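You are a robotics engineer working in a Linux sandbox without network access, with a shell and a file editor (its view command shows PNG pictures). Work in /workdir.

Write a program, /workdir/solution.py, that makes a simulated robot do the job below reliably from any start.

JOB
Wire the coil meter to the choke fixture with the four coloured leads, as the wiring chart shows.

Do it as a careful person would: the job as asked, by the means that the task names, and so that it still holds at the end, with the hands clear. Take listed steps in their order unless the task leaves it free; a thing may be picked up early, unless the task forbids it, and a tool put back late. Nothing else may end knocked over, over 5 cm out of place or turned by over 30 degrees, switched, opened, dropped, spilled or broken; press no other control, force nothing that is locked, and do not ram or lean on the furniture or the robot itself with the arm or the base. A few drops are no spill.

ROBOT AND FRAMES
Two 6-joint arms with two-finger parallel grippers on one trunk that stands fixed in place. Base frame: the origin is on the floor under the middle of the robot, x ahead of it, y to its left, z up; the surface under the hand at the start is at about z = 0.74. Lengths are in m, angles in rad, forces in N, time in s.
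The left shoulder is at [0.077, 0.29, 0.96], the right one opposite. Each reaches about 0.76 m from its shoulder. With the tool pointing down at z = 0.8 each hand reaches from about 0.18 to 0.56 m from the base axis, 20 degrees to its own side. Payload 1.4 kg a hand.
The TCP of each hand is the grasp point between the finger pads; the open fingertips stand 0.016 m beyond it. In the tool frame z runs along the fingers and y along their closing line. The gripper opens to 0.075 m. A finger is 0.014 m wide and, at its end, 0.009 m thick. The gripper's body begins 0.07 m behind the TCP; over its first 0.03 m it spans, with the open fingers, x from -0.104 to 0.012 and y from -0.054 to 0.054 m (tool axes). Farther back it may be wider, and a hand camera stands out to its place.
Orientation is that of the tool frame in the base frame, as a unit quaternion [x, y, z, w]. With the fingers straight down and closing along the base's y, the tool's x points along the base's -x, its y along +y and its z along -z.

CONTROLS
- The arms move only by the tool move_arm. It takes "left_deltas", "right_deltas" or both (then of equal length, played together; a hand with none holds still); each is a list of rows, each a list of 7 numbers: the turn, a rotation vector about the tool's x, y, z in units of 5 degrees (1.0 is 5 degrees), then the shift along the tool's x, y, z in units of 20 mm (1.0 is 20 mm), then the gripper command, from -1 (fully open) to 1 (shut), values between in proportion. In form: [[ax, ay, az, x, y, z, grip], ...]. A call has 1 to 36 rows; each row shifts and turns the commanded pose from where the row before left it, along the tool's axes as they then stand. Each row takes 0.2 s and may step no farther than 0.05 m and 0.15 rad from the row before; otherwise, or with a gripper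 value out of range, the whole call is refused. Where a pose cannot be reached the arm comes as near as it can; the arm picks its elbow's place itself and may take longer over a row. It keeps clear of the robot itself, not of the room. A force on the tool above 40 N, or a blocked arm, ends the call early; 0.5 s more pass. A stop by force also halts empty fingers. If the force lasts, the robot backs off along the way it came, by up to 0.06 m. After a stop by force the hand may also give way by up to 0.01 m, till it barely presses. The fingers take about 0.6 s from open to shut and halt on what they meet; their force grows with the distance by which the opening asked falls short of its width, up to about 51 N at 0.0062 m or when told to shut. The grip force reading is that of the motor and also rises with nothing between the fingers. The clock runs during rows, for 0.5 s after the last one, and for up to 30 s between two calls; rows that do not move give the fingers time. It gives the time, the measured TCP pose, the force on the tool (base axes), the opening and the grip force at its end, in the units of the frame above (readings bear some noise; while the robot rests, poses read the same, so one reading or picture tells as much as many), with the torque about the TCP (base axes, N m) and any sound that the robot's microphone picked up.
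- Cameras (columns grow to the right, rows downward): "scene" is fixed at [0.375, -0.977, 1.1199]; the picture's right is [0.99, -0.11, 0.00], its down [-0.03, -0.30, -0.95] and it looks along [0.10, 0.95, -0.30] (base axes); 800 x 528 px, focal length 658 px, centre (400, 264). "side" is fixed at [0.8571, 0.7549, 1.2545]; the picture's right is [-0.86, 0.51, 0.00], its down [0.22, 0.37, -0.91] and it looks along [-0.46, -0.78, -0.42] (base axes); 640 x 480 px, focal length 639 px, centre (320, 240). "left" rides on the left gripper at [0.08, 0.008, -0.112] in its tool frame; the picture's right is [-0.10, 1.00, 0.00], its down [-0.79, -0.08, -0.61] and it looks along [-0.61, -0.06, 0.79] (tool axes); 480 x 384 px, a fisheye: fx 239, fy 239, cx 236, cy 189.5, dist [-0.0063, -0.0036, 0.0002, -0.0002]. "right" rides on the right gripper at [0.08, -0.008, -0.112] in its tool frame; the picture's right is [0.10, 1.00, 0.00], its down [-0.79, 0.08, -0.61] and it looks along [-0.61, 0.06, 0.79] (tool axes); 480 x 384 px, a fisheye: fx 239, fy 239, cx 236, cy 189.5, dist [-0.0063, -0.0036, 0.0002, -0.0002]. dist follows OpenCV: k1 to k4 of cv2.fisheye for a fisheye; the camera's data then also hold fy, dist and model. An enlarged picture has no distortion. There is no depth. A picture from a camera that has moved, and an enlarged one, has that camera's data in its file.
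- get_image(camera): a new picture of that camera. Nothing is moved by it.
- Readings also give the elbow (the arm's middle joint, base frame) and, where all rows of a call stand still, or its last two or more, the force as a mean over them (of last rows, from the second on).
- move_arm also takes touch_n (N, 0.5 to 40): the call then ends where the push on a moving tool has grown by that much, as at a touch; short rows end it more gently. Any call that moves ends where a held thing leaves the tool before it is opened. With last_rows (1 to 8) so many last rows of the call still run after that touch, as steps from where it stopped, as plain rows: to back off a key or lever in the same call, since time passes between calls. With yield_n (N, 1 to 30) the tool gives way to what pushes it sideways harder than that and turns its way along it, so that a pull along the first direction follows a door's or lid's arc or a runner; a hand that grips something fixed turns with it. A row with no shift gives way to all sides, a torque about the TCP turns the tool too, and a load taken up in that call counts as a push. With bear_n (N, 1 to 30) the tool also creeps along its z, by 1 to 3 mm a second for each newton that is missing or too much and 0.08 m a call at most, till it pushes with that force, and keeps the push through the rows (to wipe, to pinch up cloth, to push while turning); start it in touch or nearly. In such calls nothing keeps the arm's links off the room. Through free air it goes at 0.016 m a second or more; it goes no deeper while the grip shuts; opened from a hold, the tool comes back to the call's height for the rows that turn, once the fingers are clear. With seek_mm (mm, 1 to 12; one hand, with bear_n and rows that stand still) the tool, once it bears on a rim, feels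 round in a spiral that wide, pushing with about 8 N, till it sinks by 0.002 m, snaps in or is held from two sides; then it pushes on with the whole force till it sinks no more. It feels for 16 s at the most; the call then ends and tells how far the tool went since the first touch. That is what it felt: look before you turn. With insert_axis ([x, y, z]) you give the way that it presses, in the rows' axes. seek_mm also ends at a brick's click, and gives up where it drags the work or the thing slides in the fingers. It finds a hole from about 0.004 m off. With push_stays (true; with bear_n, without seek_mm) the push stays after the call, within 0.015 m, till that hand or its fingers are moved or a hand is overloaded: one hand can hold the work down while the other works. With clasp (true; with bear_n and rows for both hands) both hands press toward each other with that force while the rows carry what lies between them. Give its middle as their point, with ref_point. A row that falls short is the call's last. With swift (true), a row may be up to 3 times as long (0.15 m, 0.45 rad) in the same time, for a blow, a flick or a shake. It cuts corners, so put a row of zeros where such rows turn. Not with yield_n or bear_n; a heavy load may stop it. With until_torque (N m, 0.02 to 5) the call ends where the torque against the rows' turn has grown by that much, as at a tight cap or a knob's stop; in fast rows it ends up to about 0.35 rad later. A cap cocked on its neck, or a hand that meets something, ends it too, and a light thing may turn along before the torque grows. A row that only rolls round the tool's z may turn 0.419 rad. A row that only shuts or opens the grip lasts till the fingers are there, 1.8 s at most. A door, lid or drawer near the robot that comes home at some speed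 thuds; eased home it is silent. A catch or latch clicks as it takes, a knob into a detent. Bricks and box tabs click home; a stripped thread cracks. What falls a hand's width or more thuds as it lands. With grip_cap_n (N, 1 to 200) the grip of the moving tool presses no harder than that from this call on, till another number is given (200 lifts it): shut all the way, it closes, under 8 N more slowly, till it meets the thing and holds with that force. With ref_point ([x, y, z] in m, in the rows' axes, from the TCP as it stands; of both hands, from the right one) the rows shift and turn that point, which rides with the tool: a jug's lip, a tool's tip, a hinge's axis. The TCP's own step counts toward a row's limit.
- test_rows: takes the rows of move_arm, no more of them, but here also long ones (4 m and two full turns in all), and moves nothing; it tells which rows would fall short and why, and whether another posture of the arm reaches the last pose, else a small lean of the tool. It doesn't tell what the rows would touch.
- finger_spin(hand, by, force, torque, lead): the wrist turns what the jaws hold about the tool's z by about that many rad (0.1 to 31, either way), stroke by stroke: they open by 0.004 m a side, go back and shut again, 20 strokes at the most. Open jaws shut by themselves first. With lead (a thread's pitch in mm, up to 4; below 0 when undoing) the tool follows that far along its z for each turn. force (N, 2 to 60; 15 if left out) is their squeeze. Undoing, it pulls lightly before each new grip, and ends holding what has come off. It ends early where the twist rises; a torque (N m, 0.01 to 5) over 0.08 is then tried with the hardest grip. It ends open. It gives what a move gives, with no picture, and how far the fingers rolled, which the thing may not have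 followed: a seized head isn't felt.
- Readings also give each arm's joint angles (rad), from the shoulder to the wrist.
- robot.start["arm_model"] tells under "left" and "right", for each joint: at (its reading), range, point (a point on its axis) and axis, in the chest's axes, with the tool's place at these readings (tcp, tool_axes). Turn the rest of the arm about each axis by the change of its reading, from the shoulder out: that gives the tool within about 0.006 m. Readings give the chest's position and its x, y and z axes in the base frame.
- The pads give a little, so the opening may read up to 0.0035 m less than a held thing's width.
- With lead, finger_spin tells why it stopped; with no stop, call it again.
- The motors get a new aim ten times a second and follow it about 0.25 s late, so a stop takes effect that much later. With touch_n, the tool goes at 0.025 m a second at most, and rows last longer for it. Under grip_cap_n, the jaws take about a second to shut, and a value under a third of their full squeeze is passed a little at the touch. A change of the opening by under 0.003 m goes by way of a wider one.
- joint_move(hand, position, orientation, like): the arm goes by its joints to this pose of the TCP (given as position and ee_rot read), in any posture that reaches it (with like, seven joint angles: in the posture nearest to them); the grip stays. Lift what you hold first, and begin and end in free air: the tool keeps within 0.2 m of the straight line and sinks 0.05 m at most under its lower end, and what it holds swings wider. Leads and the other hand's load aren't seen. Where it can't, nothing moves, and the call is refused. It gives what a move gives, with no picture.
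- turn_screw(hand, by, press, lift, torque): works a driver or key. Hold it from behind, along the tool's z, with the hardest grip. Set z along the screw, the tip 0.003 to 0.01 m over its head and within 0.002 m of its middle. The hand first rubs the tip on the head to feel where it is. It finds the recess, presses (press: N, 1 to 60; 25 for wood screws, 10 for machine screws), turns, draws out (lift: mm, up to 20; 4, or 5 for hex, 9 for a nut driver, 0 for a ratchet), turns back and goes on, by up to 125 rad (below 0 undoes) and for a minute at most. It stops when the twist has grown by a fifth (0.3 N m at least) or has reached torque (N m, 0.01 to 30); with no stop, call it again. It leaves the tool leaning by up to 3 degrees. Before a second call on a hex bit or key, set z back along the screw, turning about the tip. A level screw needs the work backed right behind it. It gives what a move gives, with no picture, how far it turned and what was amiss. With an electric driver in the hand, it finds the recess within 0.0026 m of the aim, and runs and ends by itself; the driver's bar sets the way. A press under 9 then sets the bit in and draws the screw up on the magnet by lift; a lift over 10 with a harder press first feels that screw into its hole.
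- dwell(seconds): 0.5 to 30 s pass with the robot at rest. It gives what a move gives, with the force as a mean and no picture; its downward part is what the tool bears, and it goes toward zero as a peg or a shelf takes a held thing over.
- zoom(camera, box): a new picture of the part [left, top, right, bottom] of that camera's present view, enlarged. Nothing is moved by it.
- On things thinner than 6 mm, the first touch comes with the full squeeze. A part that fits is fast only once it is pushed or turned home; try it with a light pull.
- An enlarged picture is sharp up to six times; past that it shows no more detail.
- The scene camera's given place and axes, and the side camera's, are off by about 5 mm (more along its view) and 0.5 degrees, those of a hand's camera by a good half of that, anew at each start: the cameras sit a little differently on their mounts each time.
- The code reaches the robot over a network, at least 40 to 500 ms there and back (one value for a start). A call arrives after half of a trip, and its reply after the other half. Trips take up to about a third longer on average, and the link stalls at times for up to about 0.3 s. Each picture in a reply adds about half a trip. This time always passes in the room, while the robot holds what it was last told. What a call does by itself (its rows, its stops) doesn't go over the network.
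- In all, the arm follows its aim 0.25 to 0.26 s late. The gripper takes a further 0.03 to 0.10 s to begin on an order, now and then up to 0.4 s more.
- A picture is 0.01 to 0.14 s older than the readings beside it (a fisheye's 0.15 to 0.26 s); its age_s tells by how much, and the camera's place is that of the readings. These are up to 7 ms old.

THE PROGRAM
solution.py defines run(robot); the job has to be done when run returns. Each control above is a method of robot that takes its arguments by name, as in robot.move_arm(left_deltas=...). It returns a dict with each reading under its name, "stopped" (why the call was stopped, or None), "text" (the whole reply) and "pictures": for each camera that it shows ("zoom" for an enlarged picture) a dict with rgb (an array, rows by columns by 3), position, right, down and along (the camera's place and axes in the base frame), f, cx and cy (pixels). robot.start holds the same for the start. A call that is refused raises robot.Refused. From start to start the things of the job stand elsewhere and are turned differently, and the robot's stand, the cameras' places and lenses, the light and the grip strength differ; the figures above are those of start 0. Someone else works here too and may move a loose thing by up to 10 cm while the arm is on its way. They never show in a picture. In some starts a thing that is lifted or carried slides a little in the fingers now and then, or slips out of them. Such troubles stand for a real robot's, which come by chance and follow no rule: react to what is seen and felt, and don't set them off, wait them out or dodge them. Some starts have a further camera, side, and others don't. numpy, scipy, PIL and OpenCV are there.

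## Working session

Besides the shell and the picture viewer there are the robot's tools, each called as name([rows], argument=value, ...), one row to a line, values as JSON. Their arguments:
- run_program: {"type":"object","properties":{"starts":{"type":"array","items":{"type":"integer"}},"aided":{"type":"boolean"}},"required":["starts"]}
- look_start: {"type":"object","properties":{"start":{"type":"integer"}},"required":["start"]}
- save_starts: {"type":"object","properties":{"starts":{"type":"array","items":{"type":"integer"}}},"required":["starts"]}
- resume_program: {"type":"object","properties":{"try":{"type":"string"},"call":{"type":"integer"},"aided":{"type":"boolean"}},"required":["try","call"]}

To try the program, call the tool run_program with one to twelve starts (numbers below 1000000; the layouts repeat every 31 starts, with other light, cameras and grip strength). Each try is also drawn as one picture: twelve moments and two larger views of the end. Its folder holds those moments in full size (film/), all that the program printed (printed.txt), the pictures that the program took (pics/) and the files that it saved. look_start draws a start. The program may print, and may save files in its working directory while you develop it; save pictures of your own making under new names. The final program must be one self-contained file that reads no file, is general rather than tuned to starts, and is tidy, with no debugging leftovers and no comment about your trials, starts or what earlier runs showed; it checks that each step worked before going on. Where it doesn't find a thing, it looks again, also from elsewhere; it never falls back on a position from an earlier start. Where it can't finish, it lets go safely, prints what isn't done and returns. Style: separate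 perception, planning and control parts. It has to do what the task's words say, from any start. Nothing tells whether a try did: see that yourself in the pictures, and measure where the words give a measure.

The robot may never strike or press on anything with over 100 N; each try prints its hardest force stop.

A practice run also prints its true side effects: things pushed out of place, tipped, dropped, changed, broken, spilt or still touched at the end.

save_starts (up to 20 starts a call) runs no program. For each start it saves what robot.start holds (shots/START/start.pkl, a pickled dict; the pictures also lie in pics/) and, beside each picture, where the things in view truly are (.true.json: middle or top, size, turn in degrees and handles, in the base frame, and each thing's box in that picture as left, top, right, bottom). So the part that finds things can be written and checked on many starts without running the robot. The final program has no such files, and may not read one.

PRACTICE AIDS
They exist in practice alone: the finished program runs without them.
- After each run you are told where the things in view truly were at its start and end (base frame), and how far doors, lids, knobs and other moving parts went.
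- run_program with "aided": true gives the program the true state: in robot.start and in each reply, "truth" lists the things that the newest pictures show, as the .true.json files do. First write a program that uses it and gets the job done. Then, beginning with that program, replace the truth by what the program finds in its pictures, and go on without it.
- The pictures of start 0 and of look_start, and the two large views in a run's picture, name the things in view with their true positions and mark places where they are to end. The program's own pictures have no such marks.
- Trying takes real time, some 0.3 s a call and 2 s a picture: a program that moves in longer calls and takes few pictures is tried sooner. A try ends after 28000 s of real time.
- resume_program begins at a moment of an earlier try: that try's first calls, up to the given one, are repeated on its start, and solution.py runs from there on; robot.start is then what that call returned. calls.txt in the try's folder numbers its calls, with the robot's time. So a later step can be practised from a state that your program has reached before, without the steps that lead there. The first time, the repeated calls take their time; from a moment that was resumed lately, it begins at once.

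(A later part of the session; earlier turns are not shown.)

```bash
cd /workdir; ls; wc -l src/*; cat src/p80_job.py src/p90_dev.py
```

```text
pics
runs
shots
solution.py
src
start0
tmp
    96 src/p00_head.py
    63 src/p05_chain.py
   150 src/p10_view.py
   237 src/p20_panels.py
   274 src/p30_plugs.py
    83 src/p40_chart.py
    68 src/p45_estimate.py
   179 src/p50_room.py
   206 src/p55_grips.py
   209 src/p60_hand.py
   287 src/p70_cell.py
   248 src/p75_handling.py
   170 src/p80_job.py
    53 src/p90_dev.py
  2323 total


# ======================================================================
# Control: the job
# ======================================================================

class Job:
    """The steps of the job."""

    def __init__(self, cell):
        self.cell = cell
        self.failed = []
        self.middle = np.mean([cell.estimate.box(kind).p[1] for kind in KINDS])
        self.homes = {colour: np.mean([track.pose.p[1] for track in cell.lying[colour]] or [self.middle])
                      for colour in COLOURS}

    def boxes_for(self, colour):
        """The boxes, the one nearer to where a lead first lay first."""
        return sorted(KINDS, key=lambda kind: abs(self.cell.estimate.box(kind).p[1] - self.homes[colour]))

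    def ends(self):
        """The ends to plug in, those of the outer leads first."""
        colours = sorted(COLOURS, key=lambda colour: -abs(self.homes[colour] - self.middle))
        return [(colour, kind) for colour in colours for kind in self.boxes_for(colour)]

    def undone(self):
        return [end for end in self.ends() if self.cell.standing.get(end, 1) > SEATED_GAP]

    def untried(self, picks):
        """The first of some picks that has not failed before; or None."""
        return next((pick for pick in picks if not any(
            (pick.arm, pick.grip) == (old.arm, old.grip)
            and np.linalg.norm(pick.track.pose.p - old.track.pose.p) < 0.012 for old in self.failed)), None)

    def take(self, colour, picks):
        """Grip a plug by the first untried one of some picks: that pick, and its handling if it worked."""
        pick = self.untried(picks)
        if pick is None:
            return None, None
        note("PICK", colour, pick.arm.side, pick.track.pose.p, pick.grip, pick.regrip, pick.spot and (pick.spot.p, heading(pick.spot.R[:, 2]) * 57.3), truth(colour))  # DEV
        handling = Handling(self.cell, pick.arm, colour)
        if handling.take(pick.track, pick.grip):
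            return pick, handling
        self.failed.append(pick)
        return pick, None

    def draw_out(self, colour, kind, tracks):
        """Free a lead that is caught under a box; False if there is no way to try."""
        cell, anchor, mate = self.cell, self.cell.caught[colour], self.cell.mate(colour, kind)
        hand = cell.hands[0 if anchor[1] > self.middle else 1]
        note("DRAW", colour, anchor)  # DEV
        pick, handling = self.take(colour, hoisting_picks(hand, cell.room(colour), tracks, anchor, mate, cell.bench))
        if not pick or (handling and handling.hoist(anchor, mate, pick.spot, pick.grip)):
            del cell.caught[colour]
        elif handling and hand.snagged:
            self.failed.append(pick)
        if handling:
            handling.let_go()
            cell.estimate.loosen()
            cell.locate_box(cell.box_near(anchor), [hand])
        return pick is not None

    def spread(self, colour, tracks):
        """Push a plug and its close neighbour apart; False if there is no way to try."""
        note("SPREAD", colour)  # DEV
        pick, handling = self.take(colour, spreading_picks(self.cell.hands, self.cell.room(colour), tracks))
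        if handling:
            handling.spread()
            handling.let_go()
        return pick is not None

    def plug_in(self, handling, kind):
        """Plug in a plug held with the plugging grip, or else put it back."""
        cell, hand, colour = self.cell, handling.hand, handling.colour
        plugging, origin = Plugging(cell, hand, colour, kind), levelled(hand.pose @ handling.held)
        if not (plugging.aim_for(handling.held) and cell.carry(hand, plugging.tool_over(0.035))):
            handling.let_go()
        elif plugging.stand():
            hand.set_opening(PASSING_OPENING)
            plugging.press_home()
        else:
            hand.glide(hand.pose.shifted(0.03 * UP))
            handling.set_down(origin, PLUGGING_GRIP)
            handling.let_go()
            cell.locate_box(kind, [hand])

    def bring(self, colour, kind, tracks):
        """Take a loose plug to its socket on a box, or a step towards that; False if there is no way."""
        cell = self.cell
        room, box, socket = cell.room(colour), cell.estimate.box(kind), cell.socket(colour, kind)
        pluggers = [hand for hand in cell.hands if plugging_azimuth(hand, room, box, socket) is not None]
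        pick, handling = self.take(colour, possible_picks(cell.hands, pluggers, room, tracks, socket,
                                                          cell.mate(colour, kind), cell.bench))
        if handling:
            pick.arm.snagged = False
            if pick.spot is not None and not (handling.set_down(pick.spot, pick.grip) and pick.regrip):
                handling.let_go()
            elif pick.spot is None or handling.regrip(pick.grip):
                self.plug_in(handling, kind)
            else:
                self.failed.append(pick._replace(track=expected(pick.spot, [0] * 3, [0, 0])))
            if pick.arm.snagged:
                culprit = cell.estimate.box(cell.box_near(pick.track.pose.p))
                cell.caught[colour] = nearest_foot(culprit, pick.track.pose.apply([0, 0, -0.1]))
        return pick is not None

    def connect(self, colour, kind):
        """Bring a loose end of a lead into its socket on a box."""
        cell = self.cell
        for _ in range(10):
            if (colour, kind) in cell.standing:
                return
            tracks = cell.locate_plugs(colour)
            note("END", colour, kind.name, len(tracks))  # DEV
            if not ((colour in cell.caught and self.draw_out(colour, kind, tracks))
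                    or self.bring(colour, kind, tracks) or self.spread(colour, tracks)):
                note("NOPICK", colour, kind.name, truth(colour))  # DEV
                return

    def press_again(self, colour, kind):
        """Go back to a plug that stands in its socket but is not home."""
        cell = self.cell
        for hand in cell.hands_near(cell.socket(colour, kind)):
            plugging = Plugging(cell, hand, colour, kind)
            if plugging.aim_for(held_pose(PLUGGING_GRIP)):
                hand.opening = PASSING_OPENING
                cell.travel(hand, plugging.tool_over(0.01).shifted(-0.03 * bearing(plugging.azimuth)))
                if plugging.look(by_labels=True)[1] is not None:
                    return plugging.press_home()

    def work(self):
        """Plug everything in and inspect it, and go over what is amiss again."""
        for colour, kind in self.ends():
            for _ in range(2):
                if colour in self.cell.caught:
                    self.draw_out(colour, kind, self.cell.locate_plugs(colour))
        for kind in KINDS: self.cell.locate_box(kind, self.cell.hands); note("BOX", [(t["name"], t["centre"], t["yaw"]) for t in DEVSTATE["truth"] if kind.name in t["name"]])  # DEV
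        raise CannotFinish("test")  # DEV
        for _ in range(4):
            for end in self.undone():
                if end in self.cell.standing:
                    self.press_again(*end)
                else:
                    self.connect(*end)
            for kind in KINDS:
                self.cell.inspect(kind)
            if not self.undone():
                return


def run(robot):
    robot = Recorder(robot)  # DEV
    cell, job = Cell(robot), None
    try:
        cell.survey()
        job = Job(cell)
        job.work()
    except (CannotFinish, robot.Refused) as trouble:
        print("Stopped early:", trouble)
    for hand in cell.hands:
        if hand.opening == 0:
            hand.set_opening(PASSING_OPENING)
        if hand in cell.unparked:
            cell.park(hand)
    if job is None:
        print("Not done: no lead is plugged in.")
    for colour, kind in job.undone() if job else ():
        print(f"Not done: the {colour} lead is not home in socket "
              f"{kind.sockets[cell.wiring[colour][kind]]} of the {kind.name}.")
    print("cpu", int(time.process_time()))  # DEV


import time, pickle, sys
np.set_printoptions(precision=3, suppress=True, linewidth=250)
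LIMIT = 620
DEVSTATE = {"calls": 0, "truth": [], "log": None, "clock": 0}


def _short(x):
    if isinstance(x, (float, np.floating)):
        return f"{x:.3f}" if abs(x) < 2 else f"{x:.1f}"
    if isinstance(x, np.ndarray):
        return "[" + " ".join(f"{v:.3f}" if np.abs(x).max() < 1.3 else f"{v:.1f}" for v in x.ravel()) + "]"
    if isinstance(x, (list, tuple)):
        return "(" + " ".join(map(_short, x)) + ")"
    return str(x)


def note(*a):
    if DEVSTATE["log"] is None:
        DEVSTATE["log"] = open("log.txt", "w")
    print(f"#{DEVSTATE['calls']} {DEVSTATE['clock']:.0f}s", *map(_short, a), file=DEVSTATE["log"], flush=True)


def odd(reply):
    return [l for l in reply["text"].split("\n") if not l.startswith(("left_", "right_", "chest", "clock", "left joints", "right joints", "truth"))] or ""


def truth(colour):
    return [(np.array(t["centre"]), t.get("yaw"), t.get("tilt")) for t in DEVSTATE["truth"] if t["name"] == colour + " plug"]


def record(hand, view):
    with open("views.pkl", "ab") as f:
        pickle.dump(dict(call=DEVSTATE["calls"], side=hand.side, p=view.pose.p, R=view.pose.R, reading=hand.reading, state=hand.estimate.state.copy(),
                         mount=(hand.mount.p, hand.mount.R), width=hand.width, truth=DEVSTATE["truth"]), f)


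class Recorder:
    def __init__(self, robot):
        self._robot, self.start, self.Refused = robot, robot.start, robot.Refused

    def __getattr__(self, name):
        def call(**kw):
            reply = getattr(self._robot, name)(**kw)
            DEVSTATE["calls"] += 1
            if DEVSTATE["calls"] == LIMIT:
                raise CannotFinish("dev limit")
            DEVSTATE["clock"] = reply.get("clock", DEVSTATE["clock"])
            if reply.get("pictures") and "truth" in reply:
                DEVSTATE["truth"] = reply["truth"]
            return reply
        return call
```

```bash
cd /workdir; cat src/p75_handling.py
```

```text
# ======================================================================
# Control: taking and laying down
# ======================================================================

class Handling:
    """One hand's work with the loose plugs of one lead."""

    def __init__(self, cell, hand, colour):
        self.cell, self.hand, self.colour = cell, hand, colour
        self.held = None

    def take(self, track, grip):
        """Grip a lying plug; False if that failed."""
        cell, hand = self.cell, self.hand
        cell.forget(self.colour, track)
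        room, more = cell.room(self.colour), 2 * abs(grip.aside)
        plug = taking_pose(hand, room, track, grip, 0.001) or levelled(track.pose)
        hand.opening = more + next((
            opening for opening in (0.03, 0.024)
            if opening + more <= hand.WIDE and not room.cables_at(plug, 0.012, 0.02, opening / 2 + 0.006)
            and room.clearance(grip_pose(plug, grip), opening + more, room.lying + room.boxes) > 0.003), 0.019)
        cell.travel(hand, grip_pose(plug, grip, 0.04))
        return self.close_on(widened(track, [0.001, 0.005, 0.005], [0.12, 0.05]), grip, False)

    def close_on(self, track, grip, resting):
        """Set the open fingers down round a plug, guided by the camera, and shut them."""
        hand, room = self.hand, self.cell.room(self.colour)
        play = hand.opening / 2 - PLUG_RADIUS - abs(grip.aside)
        for _ in range(7):
            seen = sight_plug(hand.look(track.pose.p, 0.075), self.colour, track, hand.fingers)
            plug = seen and taking_pose(hand, room, seen, grip, -0.002, 0.5)
            if plug is None:
                break
            track, pose, goal = seen, hand.pose, grip_pose(plug, grip)
            above, aside, along = np.abs(plug.local(pose.p) - plug.local(goal.p))
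            askew = pose.gap(goal)[1]
            note("take", resting, along * 1e3, aside * 1e3, above * 1e3, askew * 57.3, plug.p, angle_between(plug.R[:, 2], track.pose.R[:, 2]) * 57.3, truth(self.colour))  # DEV
            astride = resting and aside < play + 0.001
            if astride and aside < 0.003 and along < 0.003 and askew < 0.3:
                opening = hand.opening
                hand.ease(0)
                if hand.holds_plug and (grip.aside or hand.width < 2.1 * PLUG_RADIUS):
                    self.held = squared(pose.inverse() @ levelled(track.pose))
                    return True
                hand.set_opening(max(opening, PASSING_OPENING))
                break
            if astride:
                hand.glide(goal.shifted(0.003 * UP))
            if astride or (not resting and aside < 0.7 * play and askew < 0.1 and above < 0.025):
                resting = hand.touch_down(goal)
                rise = hand.pose.p[2] - goal.p[2]
                if rise > 0.008:
                    break
                track, resting = track._replace(pose=track.pose.shifted(resting * rise * UP)), True
            else:
                resting = False
                if not hand.glide(goal.shifted(0.016 * UP)):
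                    break
            track = widened(track, [0.0003, 0.002, 0.003], [0.08, 0.05])
        self.cell.remember(self.colour, [track])
        hand.glide(hand.pose.shifted(0.03 * UP))
        return False

    def hoist(self, anchor, mate, spot, grip):
        """Draw the held lead out from under a box, and bring its plug down on a spot.

        The other hand holds the far side of the box down, and feels if the box comes along.
        """
        cell, hand, tool = self.cell, self.hand, grip_pose(spot, grip)
        helper = cell.other(hand)
        rest = cell.hold_down(helper, cell.box_near(anchor))

        def held_back():
            helper.read(hand.reply)
            note("HELPER", (helper.pose.p - rest) * 1e3, helper.force)  # DEV
            return hand.force[2] < -MOST_PULL or np.linalg.norm(helper.pose.p - rest) > 0.025

        onward = run_in(hand, cell.room(), tool, spot.R[:, 2])
        freed = hand.carry(hoisting_path(hand, hand.pose, anchor, mate, onward), held_back, 0.06)
        if freed:
            hand.touch_down(tool)
        helper.glide(helper.pose.shifted(0.04 * UP))
        helper.opening = helper.WIDE
        return freed

    def spread(self):
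        """Push apart two plugs that are held side by side on the bench."""
        hand, down = self.hand, self.hand.pose
        hand.set_opening(hand.width + 0.007)
        hand.glide(down.shifted(0.02 * UP), pace=0.3)
        hand.set_opening(0)
        hand.touch_down(down.shifted(0.004 * UP))
        hand.set_opening(0.04)

    def set_down(self, spot, grip):
        """Bring the held plug down on a spot, still holding it; False if it did not get there."""
        cell, hand = self.cell, self.hand
        tool = grip_pose(spot, grip)
        if not hand.holds_plug or not cell.carry(hand, *run_in(hand, cell.room(), tool, spot.R[:, 2])):
            return False
        hand.touch_down(tool)
        return hand.holds_plug

    def let_go(self):
        hand = self.hand
        self.cell.remember(self.colour, [expected(lying_plug([*hand.pose.p[:2], BENCH], np.pi), [0.01] * 3, [1, 1])])
        hand.ease(max(hand.width, PASSING_OPENING))
        hand.glide(hand.pose.shifted(0.03 * UP))

    def regrip(self, grip):
        """Change to the plugging grip on a plug just set down, keeping it between the fingers."""
        hand = self.hand
        hand.set_opening(CAGE_OPENING)
        hand.touch_down(hand.pose)
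        plug = levelled(hand.pose @ held_pose(grip))
        hand.send(hand.aims([hand.nearest(grip_pose(plug, Grip(tilt), -0.001))
                             for tilt in np.linspace(grip.tilt, PLUGGING_GRIP.tilt, 8)]), pace=0.5)
        return self.close_on(expected(plug, [0.001, 0.002, 0.006], [0.1, 0.15]), PLUGGING_GRIP, True)


# ======================================================================
# Control: plugging in
# ======================================================================

class Plugging:
    """One hand's work at one socket, with the other hand's camera watching from the side."""

    def __init__(self, cell, hand, colour, kind):
        self.cell, self.hand, self.colour, self.kind = cell, hand, colour, kind
        self.watcher = cell.other(hand)
        self.azimuth = self.held = self.socket = self.watching_poses = None

    def aim_for(self, held):
        """Choose the direction from which to plug in with this grip; False if there is none."""
        cell = self.cell
        self.held, self.socket = held, cell.socket(self.colour, self.kind)
        self.azimuth = plugging_azimuth(self.hand, cell.room(self.colour, self.kind),
                                        cell.estimate.box(self.kind), self.socket, held)
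        return self.azimuth is not None

    def tool_over(self, height):
        """The tool's pose that has the pin's tip this high over the socket."""
        return upright_plug(self.socket, self.azimuth, PIN_LENGTH + height) @ self.held.inverse()

    def look(self, by_labels=False):
        """The hand's own close view of the socket, and the box in it (None if it is not there)."""
        cell, kind = self.cell, self.kind
        box = cell.estimate.box(kind)
        plate = cell.socket(self.colour, kind) + box.R @ [BOX_FRONT, 0, -kind.plate]
        view, box = cell.view_of_box(self.hand, kind, 0.42 * (plate + self.hand.pose.p) + 0.16 * box.p,
                                     0.15, by_labels)
        if box is not None:
            self.socket = cell.socket(self.colour, kind, box)
        return view, box

    def watch(self):
        """The watching hand's close view of the socket, placed in the box's frame; or None."""
        view, box = self.cell.view_of_box(self.watcher, self.kind, self.socket + 0.015 * UP, 0.17, False)
        return box and view.placed(box.inverse() @ view.pose)

    def move_watcher(self):
        pose = next(self.watching_poses, None)
        note("watcher", pose and pose.p)  # DEV
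        return pose is not None and self.cell.cross(self.watcher, pose)

    def measure_held(self, by_labels):
        """Find where the plug is in the hand, by both cameras; False if the socket is not seen."""
        hand, side_view = self.hand, self.watch()
        view, box = self.look(by_labels)
        if box is None:
            if by_labels or side_view is None:
                return False
            box, self.socket = self.cell.estimate.box(self.kind), self.cell.socket(self.colour, self.kind)
        fingers = Fingers(Pose(np.zeros(3)), hand.width)
        track = side_view and sight_plug(side_view.placed(hand.pose.inverse() @ box @ side_view.pose), self.colour,
                                         expected(self.held, [0.004, 0.0006, 0.004], [0.015, 0.25]), fingers, 0.5)
        if track is None and self.move_watcher():
            return self.measure_held(False)
        track = track or expected(self.held, [0.0003, 0.0006, 0.003], [0.015, 0.01])
        track = sight_plug(view.placed(hand.mount), self.colour, track, fingers, 0.45) or track
        self.held = track.pose
        return True

    def stand(self):
        """Push the held plug into the socket until it stands there; False if that failed."""
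        hand, room = self.hand, self.cell.room(self.colour, self.kind)
        self.watching_poses = itertools.islice(self.watcher.watching_poses(room, self.socket, self.azimuth), 0, 9, 3)
        self.move_watcher()
        misses, pressed, tolerance = 0, False, 0.001
        for step in range(16):
            if not hand.holds_plug or not self.measure_held(step == 0):
                return False
            plug = hand.pose @ self.held
            tip = tip_of(plug)
            height, miss = tip[2] - self.socket[2], np.linalg.norm((tip - self.socket)[:2])
            lean = angle_between(plug.R[:, 2], -UP)
            note("stand", self.colour, self.kind.name, "tip", (tip - self.socket) @ rotation(self.azimuth * UP) * 1e3, "lean", plug.R[:, 2] @ rotation(self.azimuth * UP) * 57.3, "held", held_pose(PLUGGING_GRIP).local(self.held.p) * 1e3, rotation_vector(held_pose(PLUGGING_GRIP).R.T @ self.held.R) * 57.3, truth(self.colour))  # DEV
            if height < -0.007:
                return True
            if pressed and height > -0.003:
                misses, pressed = misses + 1, False
                hand.glide(hand.pose.shifted(0.005 * UP))
                if misses == 3:
                    return False
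            elif height < -0.003 or (height < 0.006 and miss < tolerance and lean < 0.06):
                depth = height + PIN_LENGTH - FIRST_STOP
                stages = [(height + 0.002, 0), (height + 0.005, 1.5), (depth, 3.5), (depth + 0.002, STAND_FORCE)]
                hand.press(tip, [stage for stage in stages if stage[0] > 0], depth)
                pressed = True
            elif can_press(hand, room, self.tool_over(FIRST_STOP - PIN_LENGTH), self.socket, STAND_FORCE) \
                    or self.aim_for(self.held):
                hand.settle(self.tool_over(0.012 if height > 0.025 else 0.003))
                tolerance = min(tolerance + 0.00015, 0.002)
            else:
                return False
        return False

    def press_home(self):
        """Grip the standing plug steeply and press it until it snaps in."""
        hand, room = self.hand, self.cell.room(self.colour, self.kind)
        forces = iter((HOME_FORCE, 1.3 * HOME_FORCE, 1.6 * HOME_FORCE))
        gap, moves = FIRST_STOP, 0
        grip = homing_pose(hand, room, self.socket, self.azimuth)
        grip = grip and grip.shifted(-self.socket)
        while grip and moves < 8:
            goal = grip.shifted(self.socket)
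            miss = goal.local(hand.pose.p)
            note("home", self.colour, self.kind.name, gap * 1e3, miss * 1e3, truth(self.colour))  # DEV
            if moves == 0 or abs(miss[1]) > 0.0015 or np.linalg.norm(miss) > 0.004:
                hand.glide(goal)
                moves += 1
            else:
                force = next(forces, None)
                if force is None:
                    break
                hand.set_opening(0)
                if hand.holds_plug:
                    hand.press(self.socket, [(0.5 * gap, 0.5 * force), (gap, force)], gap)
                hand.set_opening(PASSING_OPENING)
            view, box = self.look()
            gap = box and standing_gap(view, self.colour, self.socket, hand.fingers)
            if gap is None or gap < SEATED_GAP:
                break
        hand.glide(hand.pose.shifted(0.015 * UP - 0.035 * bearing(self.azimuth)))
        note("DONE", self.colour, self.kind.name, gap and gap * 1e3, truth(self.colour))  # DEV
        self.cell.standing[self.colour, self.kind] = FIRST_STOP if gap is None else gap
```

```bash
cd /workdir; cat src/p70_cell.py
```

```text
# ======================================================================
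# Control: looking and getting about
# ======================================================================

class CannotFinish(Exception):
    """Something that the job needs was not found."""


class Cell:
    """What is known about the bench, and the moves and looks that keep it up to date."""

    def __init__(self, robot):
        self.robot = robot
        self.estimate = Estimate()
        self.hands = [Hand(robot, side, self.estimate) for side in ("left", "right")]
        self.unparked = set(self.hands)
        self.wiring = self.bench = None
        self.lying = {colour: [] for colour in COLOURS}
        self.cables = {colour: np.zeros((0, 3)) for colour in COLOURS}
        self.standing, self.caught = {}, {}

    def socket(self, colour, kind, box=None):
        return (box or self.estimate.box(kind)).apply(socket_place(self.wiring[colour][kind]))

    def mate(self, colour, kind):
        """Where the other end of a lead is plugged in, if it is."""
        other = next(other for other in KINDS if other is not kind)
        return self.socket(colour, other) if (colour, other) in self.standing else None

    def room(self, colour=None, kind=None):
        """The obstacles, less the cable of a lead in work and its plug on a box."""
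        return Room({kind: self.estimate.box(kind) for kind in self.estimate.found},
                    [upright_plug(self.socket(*end), 0, 0) for end in self.standing if end != (colour, kind)],
                    [track.pose for tracks in self.lying.values() for track in tracks],
                    np.vstack([points for other, points in self.cables.items() if other != colour]))

    def box_near(self, point):
        return min(KINDS, key=lambda kind: np.linalg.norm(self.estimate.box(kind).p - point))

    def other(self, hand):
        return next(other for other in self.hands if other is not hand)

    def hands_near(self, point):
        return sorted(self.hands, key=lambda hand: np.linalg.norm(hand.chain.points[0] - point))

    def way(self, hand, goal, *onward):
        """A hand's path over all that is in the way to a pose, and on through others."""
        far = np.linalg.norm((goal.p - hand.pose.p)[:2]) > 0.16
        path = hand.route(self.room(), hand.pose, goal, max(hand.opening, hand.width),
                          BENCH + (0.15 if far else 0.03))
        return path + [q for a, b in itertools.pairwise([goal, *onward]) for q in hand.line(a, b)]

    def make_way(self, hand):
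        for other in self.unparked - {hand}:
            self.park(other)
        self.unparked.add(hand)

    def cross(self, hand, goal):
        self.unparked.add(hand)
        if hand.follow(self.way(hand, goal), clear=True):
            return True
        if "other arm" in hand.reply["text"]:
            hand.glide(hand.pose.shifted([0, 0.06 * hand.sign, 0.03]))
        return hand.follow(self.way(hand, goal), clear=True)

    def travel(self, hand, goal):
        """Bring an empty hand to a pose, with the other hand parked."""
        self.make_way(hand)
        return self.cross(hand, goal)

    def carry(self, hand, goal, *onward):
        self.make_way(hand)
        return hand.carry(self.way(hand, goal, *onward))

    def park(self, hand):
        shoulder = hand.chain.points[0]
        outward = hand.sign * np.radians(50)
        place = shoulder * [1, 1, 0] + 0.26 * bearing(outward) + (BENCH + 0.25) * UP
        self.cross(hand, Pose(place, tool_axes(outward, 0.15)))
        self.unparked.discard(hand)

    def go_to_see(self, hand, target, distance, **wishes):
        pose = hand.viewpoint(self.room(), np.array(target), distance, **wishes)
        note("go_to_see", hand.side, target, pose and pose.p)  # DEV
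        return pose is not None and self.travel(hand, pose)

    def take_in(self, hand, kind, sighting):
        """Learn from a sighting of a box; gives that box's pose as seen, or None."""
        if sighting is None or sighting.met < 100:
            note("no sighting", kind.name, sighting and sighting.met)  # DEV
            return None
        seen = hand.pose.inverse() @ sighting.pose
        if not self.estimate.observe(hand.side, hand.chain, hand.reading, kind,
                                     sighting._replace(pose=seen)):
            return None
        return hand.pose @ seen

    def measure(self, hand, kind):
        """Measure a box from where a hand is; if it is not where expected, search the view."""
        def closely(guess):
            view = hand.look(guess.p, 0.25)
            return self.take_in(hand, kind, measure_box(view, kind, guess, 0.04)) is not None

        if kind in self.estimate.found and closely(self.estimate.box(kind)):
            return True
        rough = find_box(hand.look(), kind)
        return rough is not None and closely(rough.pose)

    def locate_box(self, kind, hands):
        """Look for a box, where it was last seen first and then all over the bench."""
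        places = [self.estimate.box(kind).p] if kind in self.estimate.found else []
        places += [(x, y, kind.top) for x in (0.45, 0.55, 0.35) for y in (0, 0.2, -0.2)]
        for place, hand in itertools.product(places, hands):
            if self.go_to_see(hand, place, 0.28, tilts=(25, 35, 15)) and self.measure(hand, kind):
                return
        raise CannotFinish(f"the {kind.name} was not found")

    def view_of_box(self, hand, kind, point, span, by_labels):
        """A close view round a point, and a box's pose as that view shows it (or None)."""
        view, box = hand.look(point, span), self.estimate.box(kind)
        sighting = (measure_box(view, kind, box, 0.03) if by_labels
                    else fit_box(view, kind, align_box(view, kind, box, 0.01)))
        box = self.take_in(hand, kind, sighting)
        return view.placed(hand.pose @ hand.mount), box

    def hold_down(self, hand, kind):
        """Press a box onto the bench with shut fingers; gives the place where the hand rests."""
        def steadying():
            return steadying_pose(hand, self.room(), self.estimate.box(kind), self.other(hand).pose)

        tool = steadying()
        if tool and self.cross(hand, tool.shifted(0.08 * UP)) and self.measure(hand, kind):
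            tool, hand.opening = steadying() or tool, 0
            hand.glide(tool.shifted(0.015 * UP))
            hand.touch_down(tool)
            hand.press(hand.pose.apply([0, 0, FINGERTIP]), [(0, STEADYING_FORCE)])
            note("HOLD", hand.side, tool.p, hand.pose.p, hand.force, hands_apart(tool, self.other(hand).pose))  # DEV
        return hand.pose.p

    def locate_camera(self, hand):
        place = locate_camera(hand.look(hand.pose.p, 0.16).placed(hand.mount), hand.width)
        note("camera", hand.side, hand.mount.p * 1e3, place is not None and place * 1e3)  # DEV
        if place is not None:
            hand.mount.p = place
        return place is not None

    def chart_views(self):
        """Pictures that may show the chart: from the fixed cameras, then from the hands."""
        def with_closer(camera, view):
            yield view
            extent = chart_extent(view)
            if extent is not None:
                yield View(enlarged(self.robot, camera, view, *extent)).placed(view.pose)

        for camera in ("scene", "side"):
            if camera in self.robot.start["pictures"]:
                yield from with_closer(camera, View(self.robot.start["pictures"][camera]))
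        behind = self.estimate.box(FIXTURE).p * [0, 1, 0] + [self.estimate.box(METER).p[0] + 0.27, 0, 0]
        for aside, distance in itertools.product((-0.08, 0.12, -0.28, 0.32), (0.48, 0.56)):
            target = behind + [0, aside, BENCH + 0.12]
            hand = self.hands_near(target)[0]
            if self.go_to_see(hand, target, distance, tilts=(52, 45, 60)):
                yield from with_closer(hand.side, hand.look())

    def loose_count(self, colour):
        return sum((colour, kind) not in self.standing for kind in KINDS)

    def remember(self, colour, tracks):
        """Put plugs just seen in the place of those known before."""
        others = [old for old in self.lying[colour]
                  if all(np.linalg.norm(old.pose.p - new.pose.p) > 0.02 for new in tracks)]
        self.lying[colour] = (tracks + others)[:self.loose_count(colour)]

    def forget(self, colour, track):
        self.lying[colour] = [other for other in self.lying[colour]
                              if np.linalg.norm(other.pose.p - track.pose.p) > 0.01]

    def plug_places(self, view, colour):
        """Where a wide view may show loose plugs of a lead."""
        room, eye = self.room(), view.pose.p
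        plugged = [self.socket(*end) + up * UP for end in self.standing if end[0] == colour
                   for up in (0.005, 0.02, 0.035)]
        places = [room.resting_place(eye, ray) for ray in thick_spots(view, colour)
                  if all(np.linalg.norm(np.cross(ray, point - eye)) > 0.011 for point in plugged)]
        return [place for place in places if place is not None]

    def notice_leads(self, view):
        """Bring what is known of all loose plugs and cables up to date with a wide view."""
        for colour in COLOURS:
            old = self.cables[colour]
            self.cables[colour] = np.vstack([old[~view.shows(view.project(old))], cable_points(view, colour)])
            places = self.plug_places(view, colour) if self.loose_count(colour) else []
            found = distinct(plug_near(view, colour, place, 0.002, 0.02, 0.8) for place in places)
            self.remember(colour, found)
            note("noticed", colour, [(t.pose.p, heading(t.pose.R[:, 2]) * 57.3) for t in found]) if found else 0  # DEV

    def caught_at(self, colour, hand):
        """Where a lead runs under or onto a box, nearest to its outer front corner; None if it lies free."""
        plugs, room = [track.pose.p for track in self.lying[colour]], self.room()
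        runs = cable_runs(self.cables[colour], plugs) if len(plugs) == 2 else []
        gaps = [room.distances(run + 0.01 * UP, room.boxes) for run in runs]
        ends = [run[gap.argmin()] for run, gap in zip(runs, gaps)]
        if runs and min(map(np.min, gaps)) < (0.01 if len(runs) == 2 else -0.005):
            corner = self.estimate.box(self.box_near(ends[0])).apply([BOX_FRONT, hand.sign * BOX_HALF, 0])
            return min(ends, key=lambda end: np.linalg.norm(end - corner))
        return None

    def side_places(self):
        """Where to look for leads: beside and between the boxes, nearer and farther."""
        middle = np.mean([self.estimate.box(kind).p for kind in KINDS], axis=0) * [1, 1, 0]
        return [middle + [x, y, BENCH] for x in (-0.08, -0.17, 0.03) for y in (0.38, -0.38, 0)]

    def locate_plugs(self, colour):
        """The loose plugs of a lead, looked for where last seen first and then all over."""
        places = [(track.pose.p, 0.22) for track in self.lying[colour]]
        places += [(place, 0.33) for place in self.side_places()]
        for place, distance in places:
            hand = next((h for h in self.hands_near(place) if self.go_to_see(h, place, distance)), None)
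            if hand is None:
                continue
            view = hand.look()
            self.notice_leads(view)
            tracks = self.measure_plugs(hand, colour, self.plug_places(view, colour))
            if tracks:
                self.remember(colour, tracks)
                return tracks
        return []

    def measure_plugs(self, hand, colour, places):
        """The plugs that closer pictures show at some places."""
        tracks, view = [], None
        for place in places[:4]:
            if len(tracks) == self.loose_count(colour):
                break
            if view is None or not view.shows(view.project(place), 70):
                view = hand.look(place, 0.15)
            tracks = distinct([*tracks, plug_near(view, colour, place, 0.003, 0.12, 0.8)
                               or plug_near(view, colour, place, 0.02, 0.6, 0.65)])
        return tracks

    def inspect(self, kind):
        """Look at the plugs on a box, from several sides if need be, and note how each sits."""
        unseen = [colour for colour in COLOURS if (colour, kind) in self.standing]
        for swing, hand in itertools.product((0, 0.45, -0.45), self.hands_near(self.estimate.box(kind).p)):
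            middle = self.estimate.box(kind).p + 0.012 * UP
            if unseen and self.go_to_see(hand, middle, 0.3, tilts=(42, 35, 50), swing=swing):
                view, box = self.view_of_box(hand, kind, middle, 0.23, True)
                if box is None:
                    self.measure(hand, kind)
                for colour in list(unseen) if box else ():
                    gap = standing_gap(view, colour, self.socket(colour, kind, box))
                    note("CHECK", colour, kind.name, gap and gap * 1e3, truth(colour))  # DEV
                    if gap is not None:
                        self.standing[colour, kind] = gap
                        unseen.remove(colour)
        for colour in unseen:
            del self.standing[colour, kind]

    def survey(self):
        """Find the boxes, calibrate both hands on them, read the chart and find the leads."""
        for hand, kind in zip(self.hands, KINDS):
            self.locate_camera(hand)
            self.measure(hand, kind)
        for kind in KINDS:
            if kind not in self.estimate.found:
                self.locate_box(kind, self.hands)
        meter = self.estimate.box(METER).p
        self.bench = Bench(meter[0] - 0.215, meter[1] - 0.62, meter[1] + 0.4)
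        for hand, place, kinds in zip(self.hands, self.side_places(), (KINDS[::-1], KINDS)):
            for kind in kinds:
                if self.go_to_see(hand, self.estimate.box(kind).p, 0.24, tilts=(30, 40, 20)):
                    self.measure(hand, kind)
            farther = place + [0.14, -0.06 * hand.sign, 0]
            for target, distance, tilts in ((place, 0.34, (10, 20, 30)), (farther, 0.4, (28, 35, 20))):
                if self.go_to_see(hand, target, distance, tilts=tilts):
                    self.notice_leads(hand.look())
            for colour in COLOURS:
                point = self.caught_at(colour, hand)
                if point is not None and self.hands_near(self.lying[colour][0].pose.p)[0] is hand:
                    self.caught[colour] = point
        note("caught", self.caught)  # DEV
        self.wiring = next(filter(None, map(read_chart, self.chart_views())), None)
        if self.wiring is None:
            raise CannotFinish("the wiring chart could not be read")
        note("wiring", {c: [k.sockets[i] for k, i in e.items()] for c, e in self.wiring.items()})  # DEV
```

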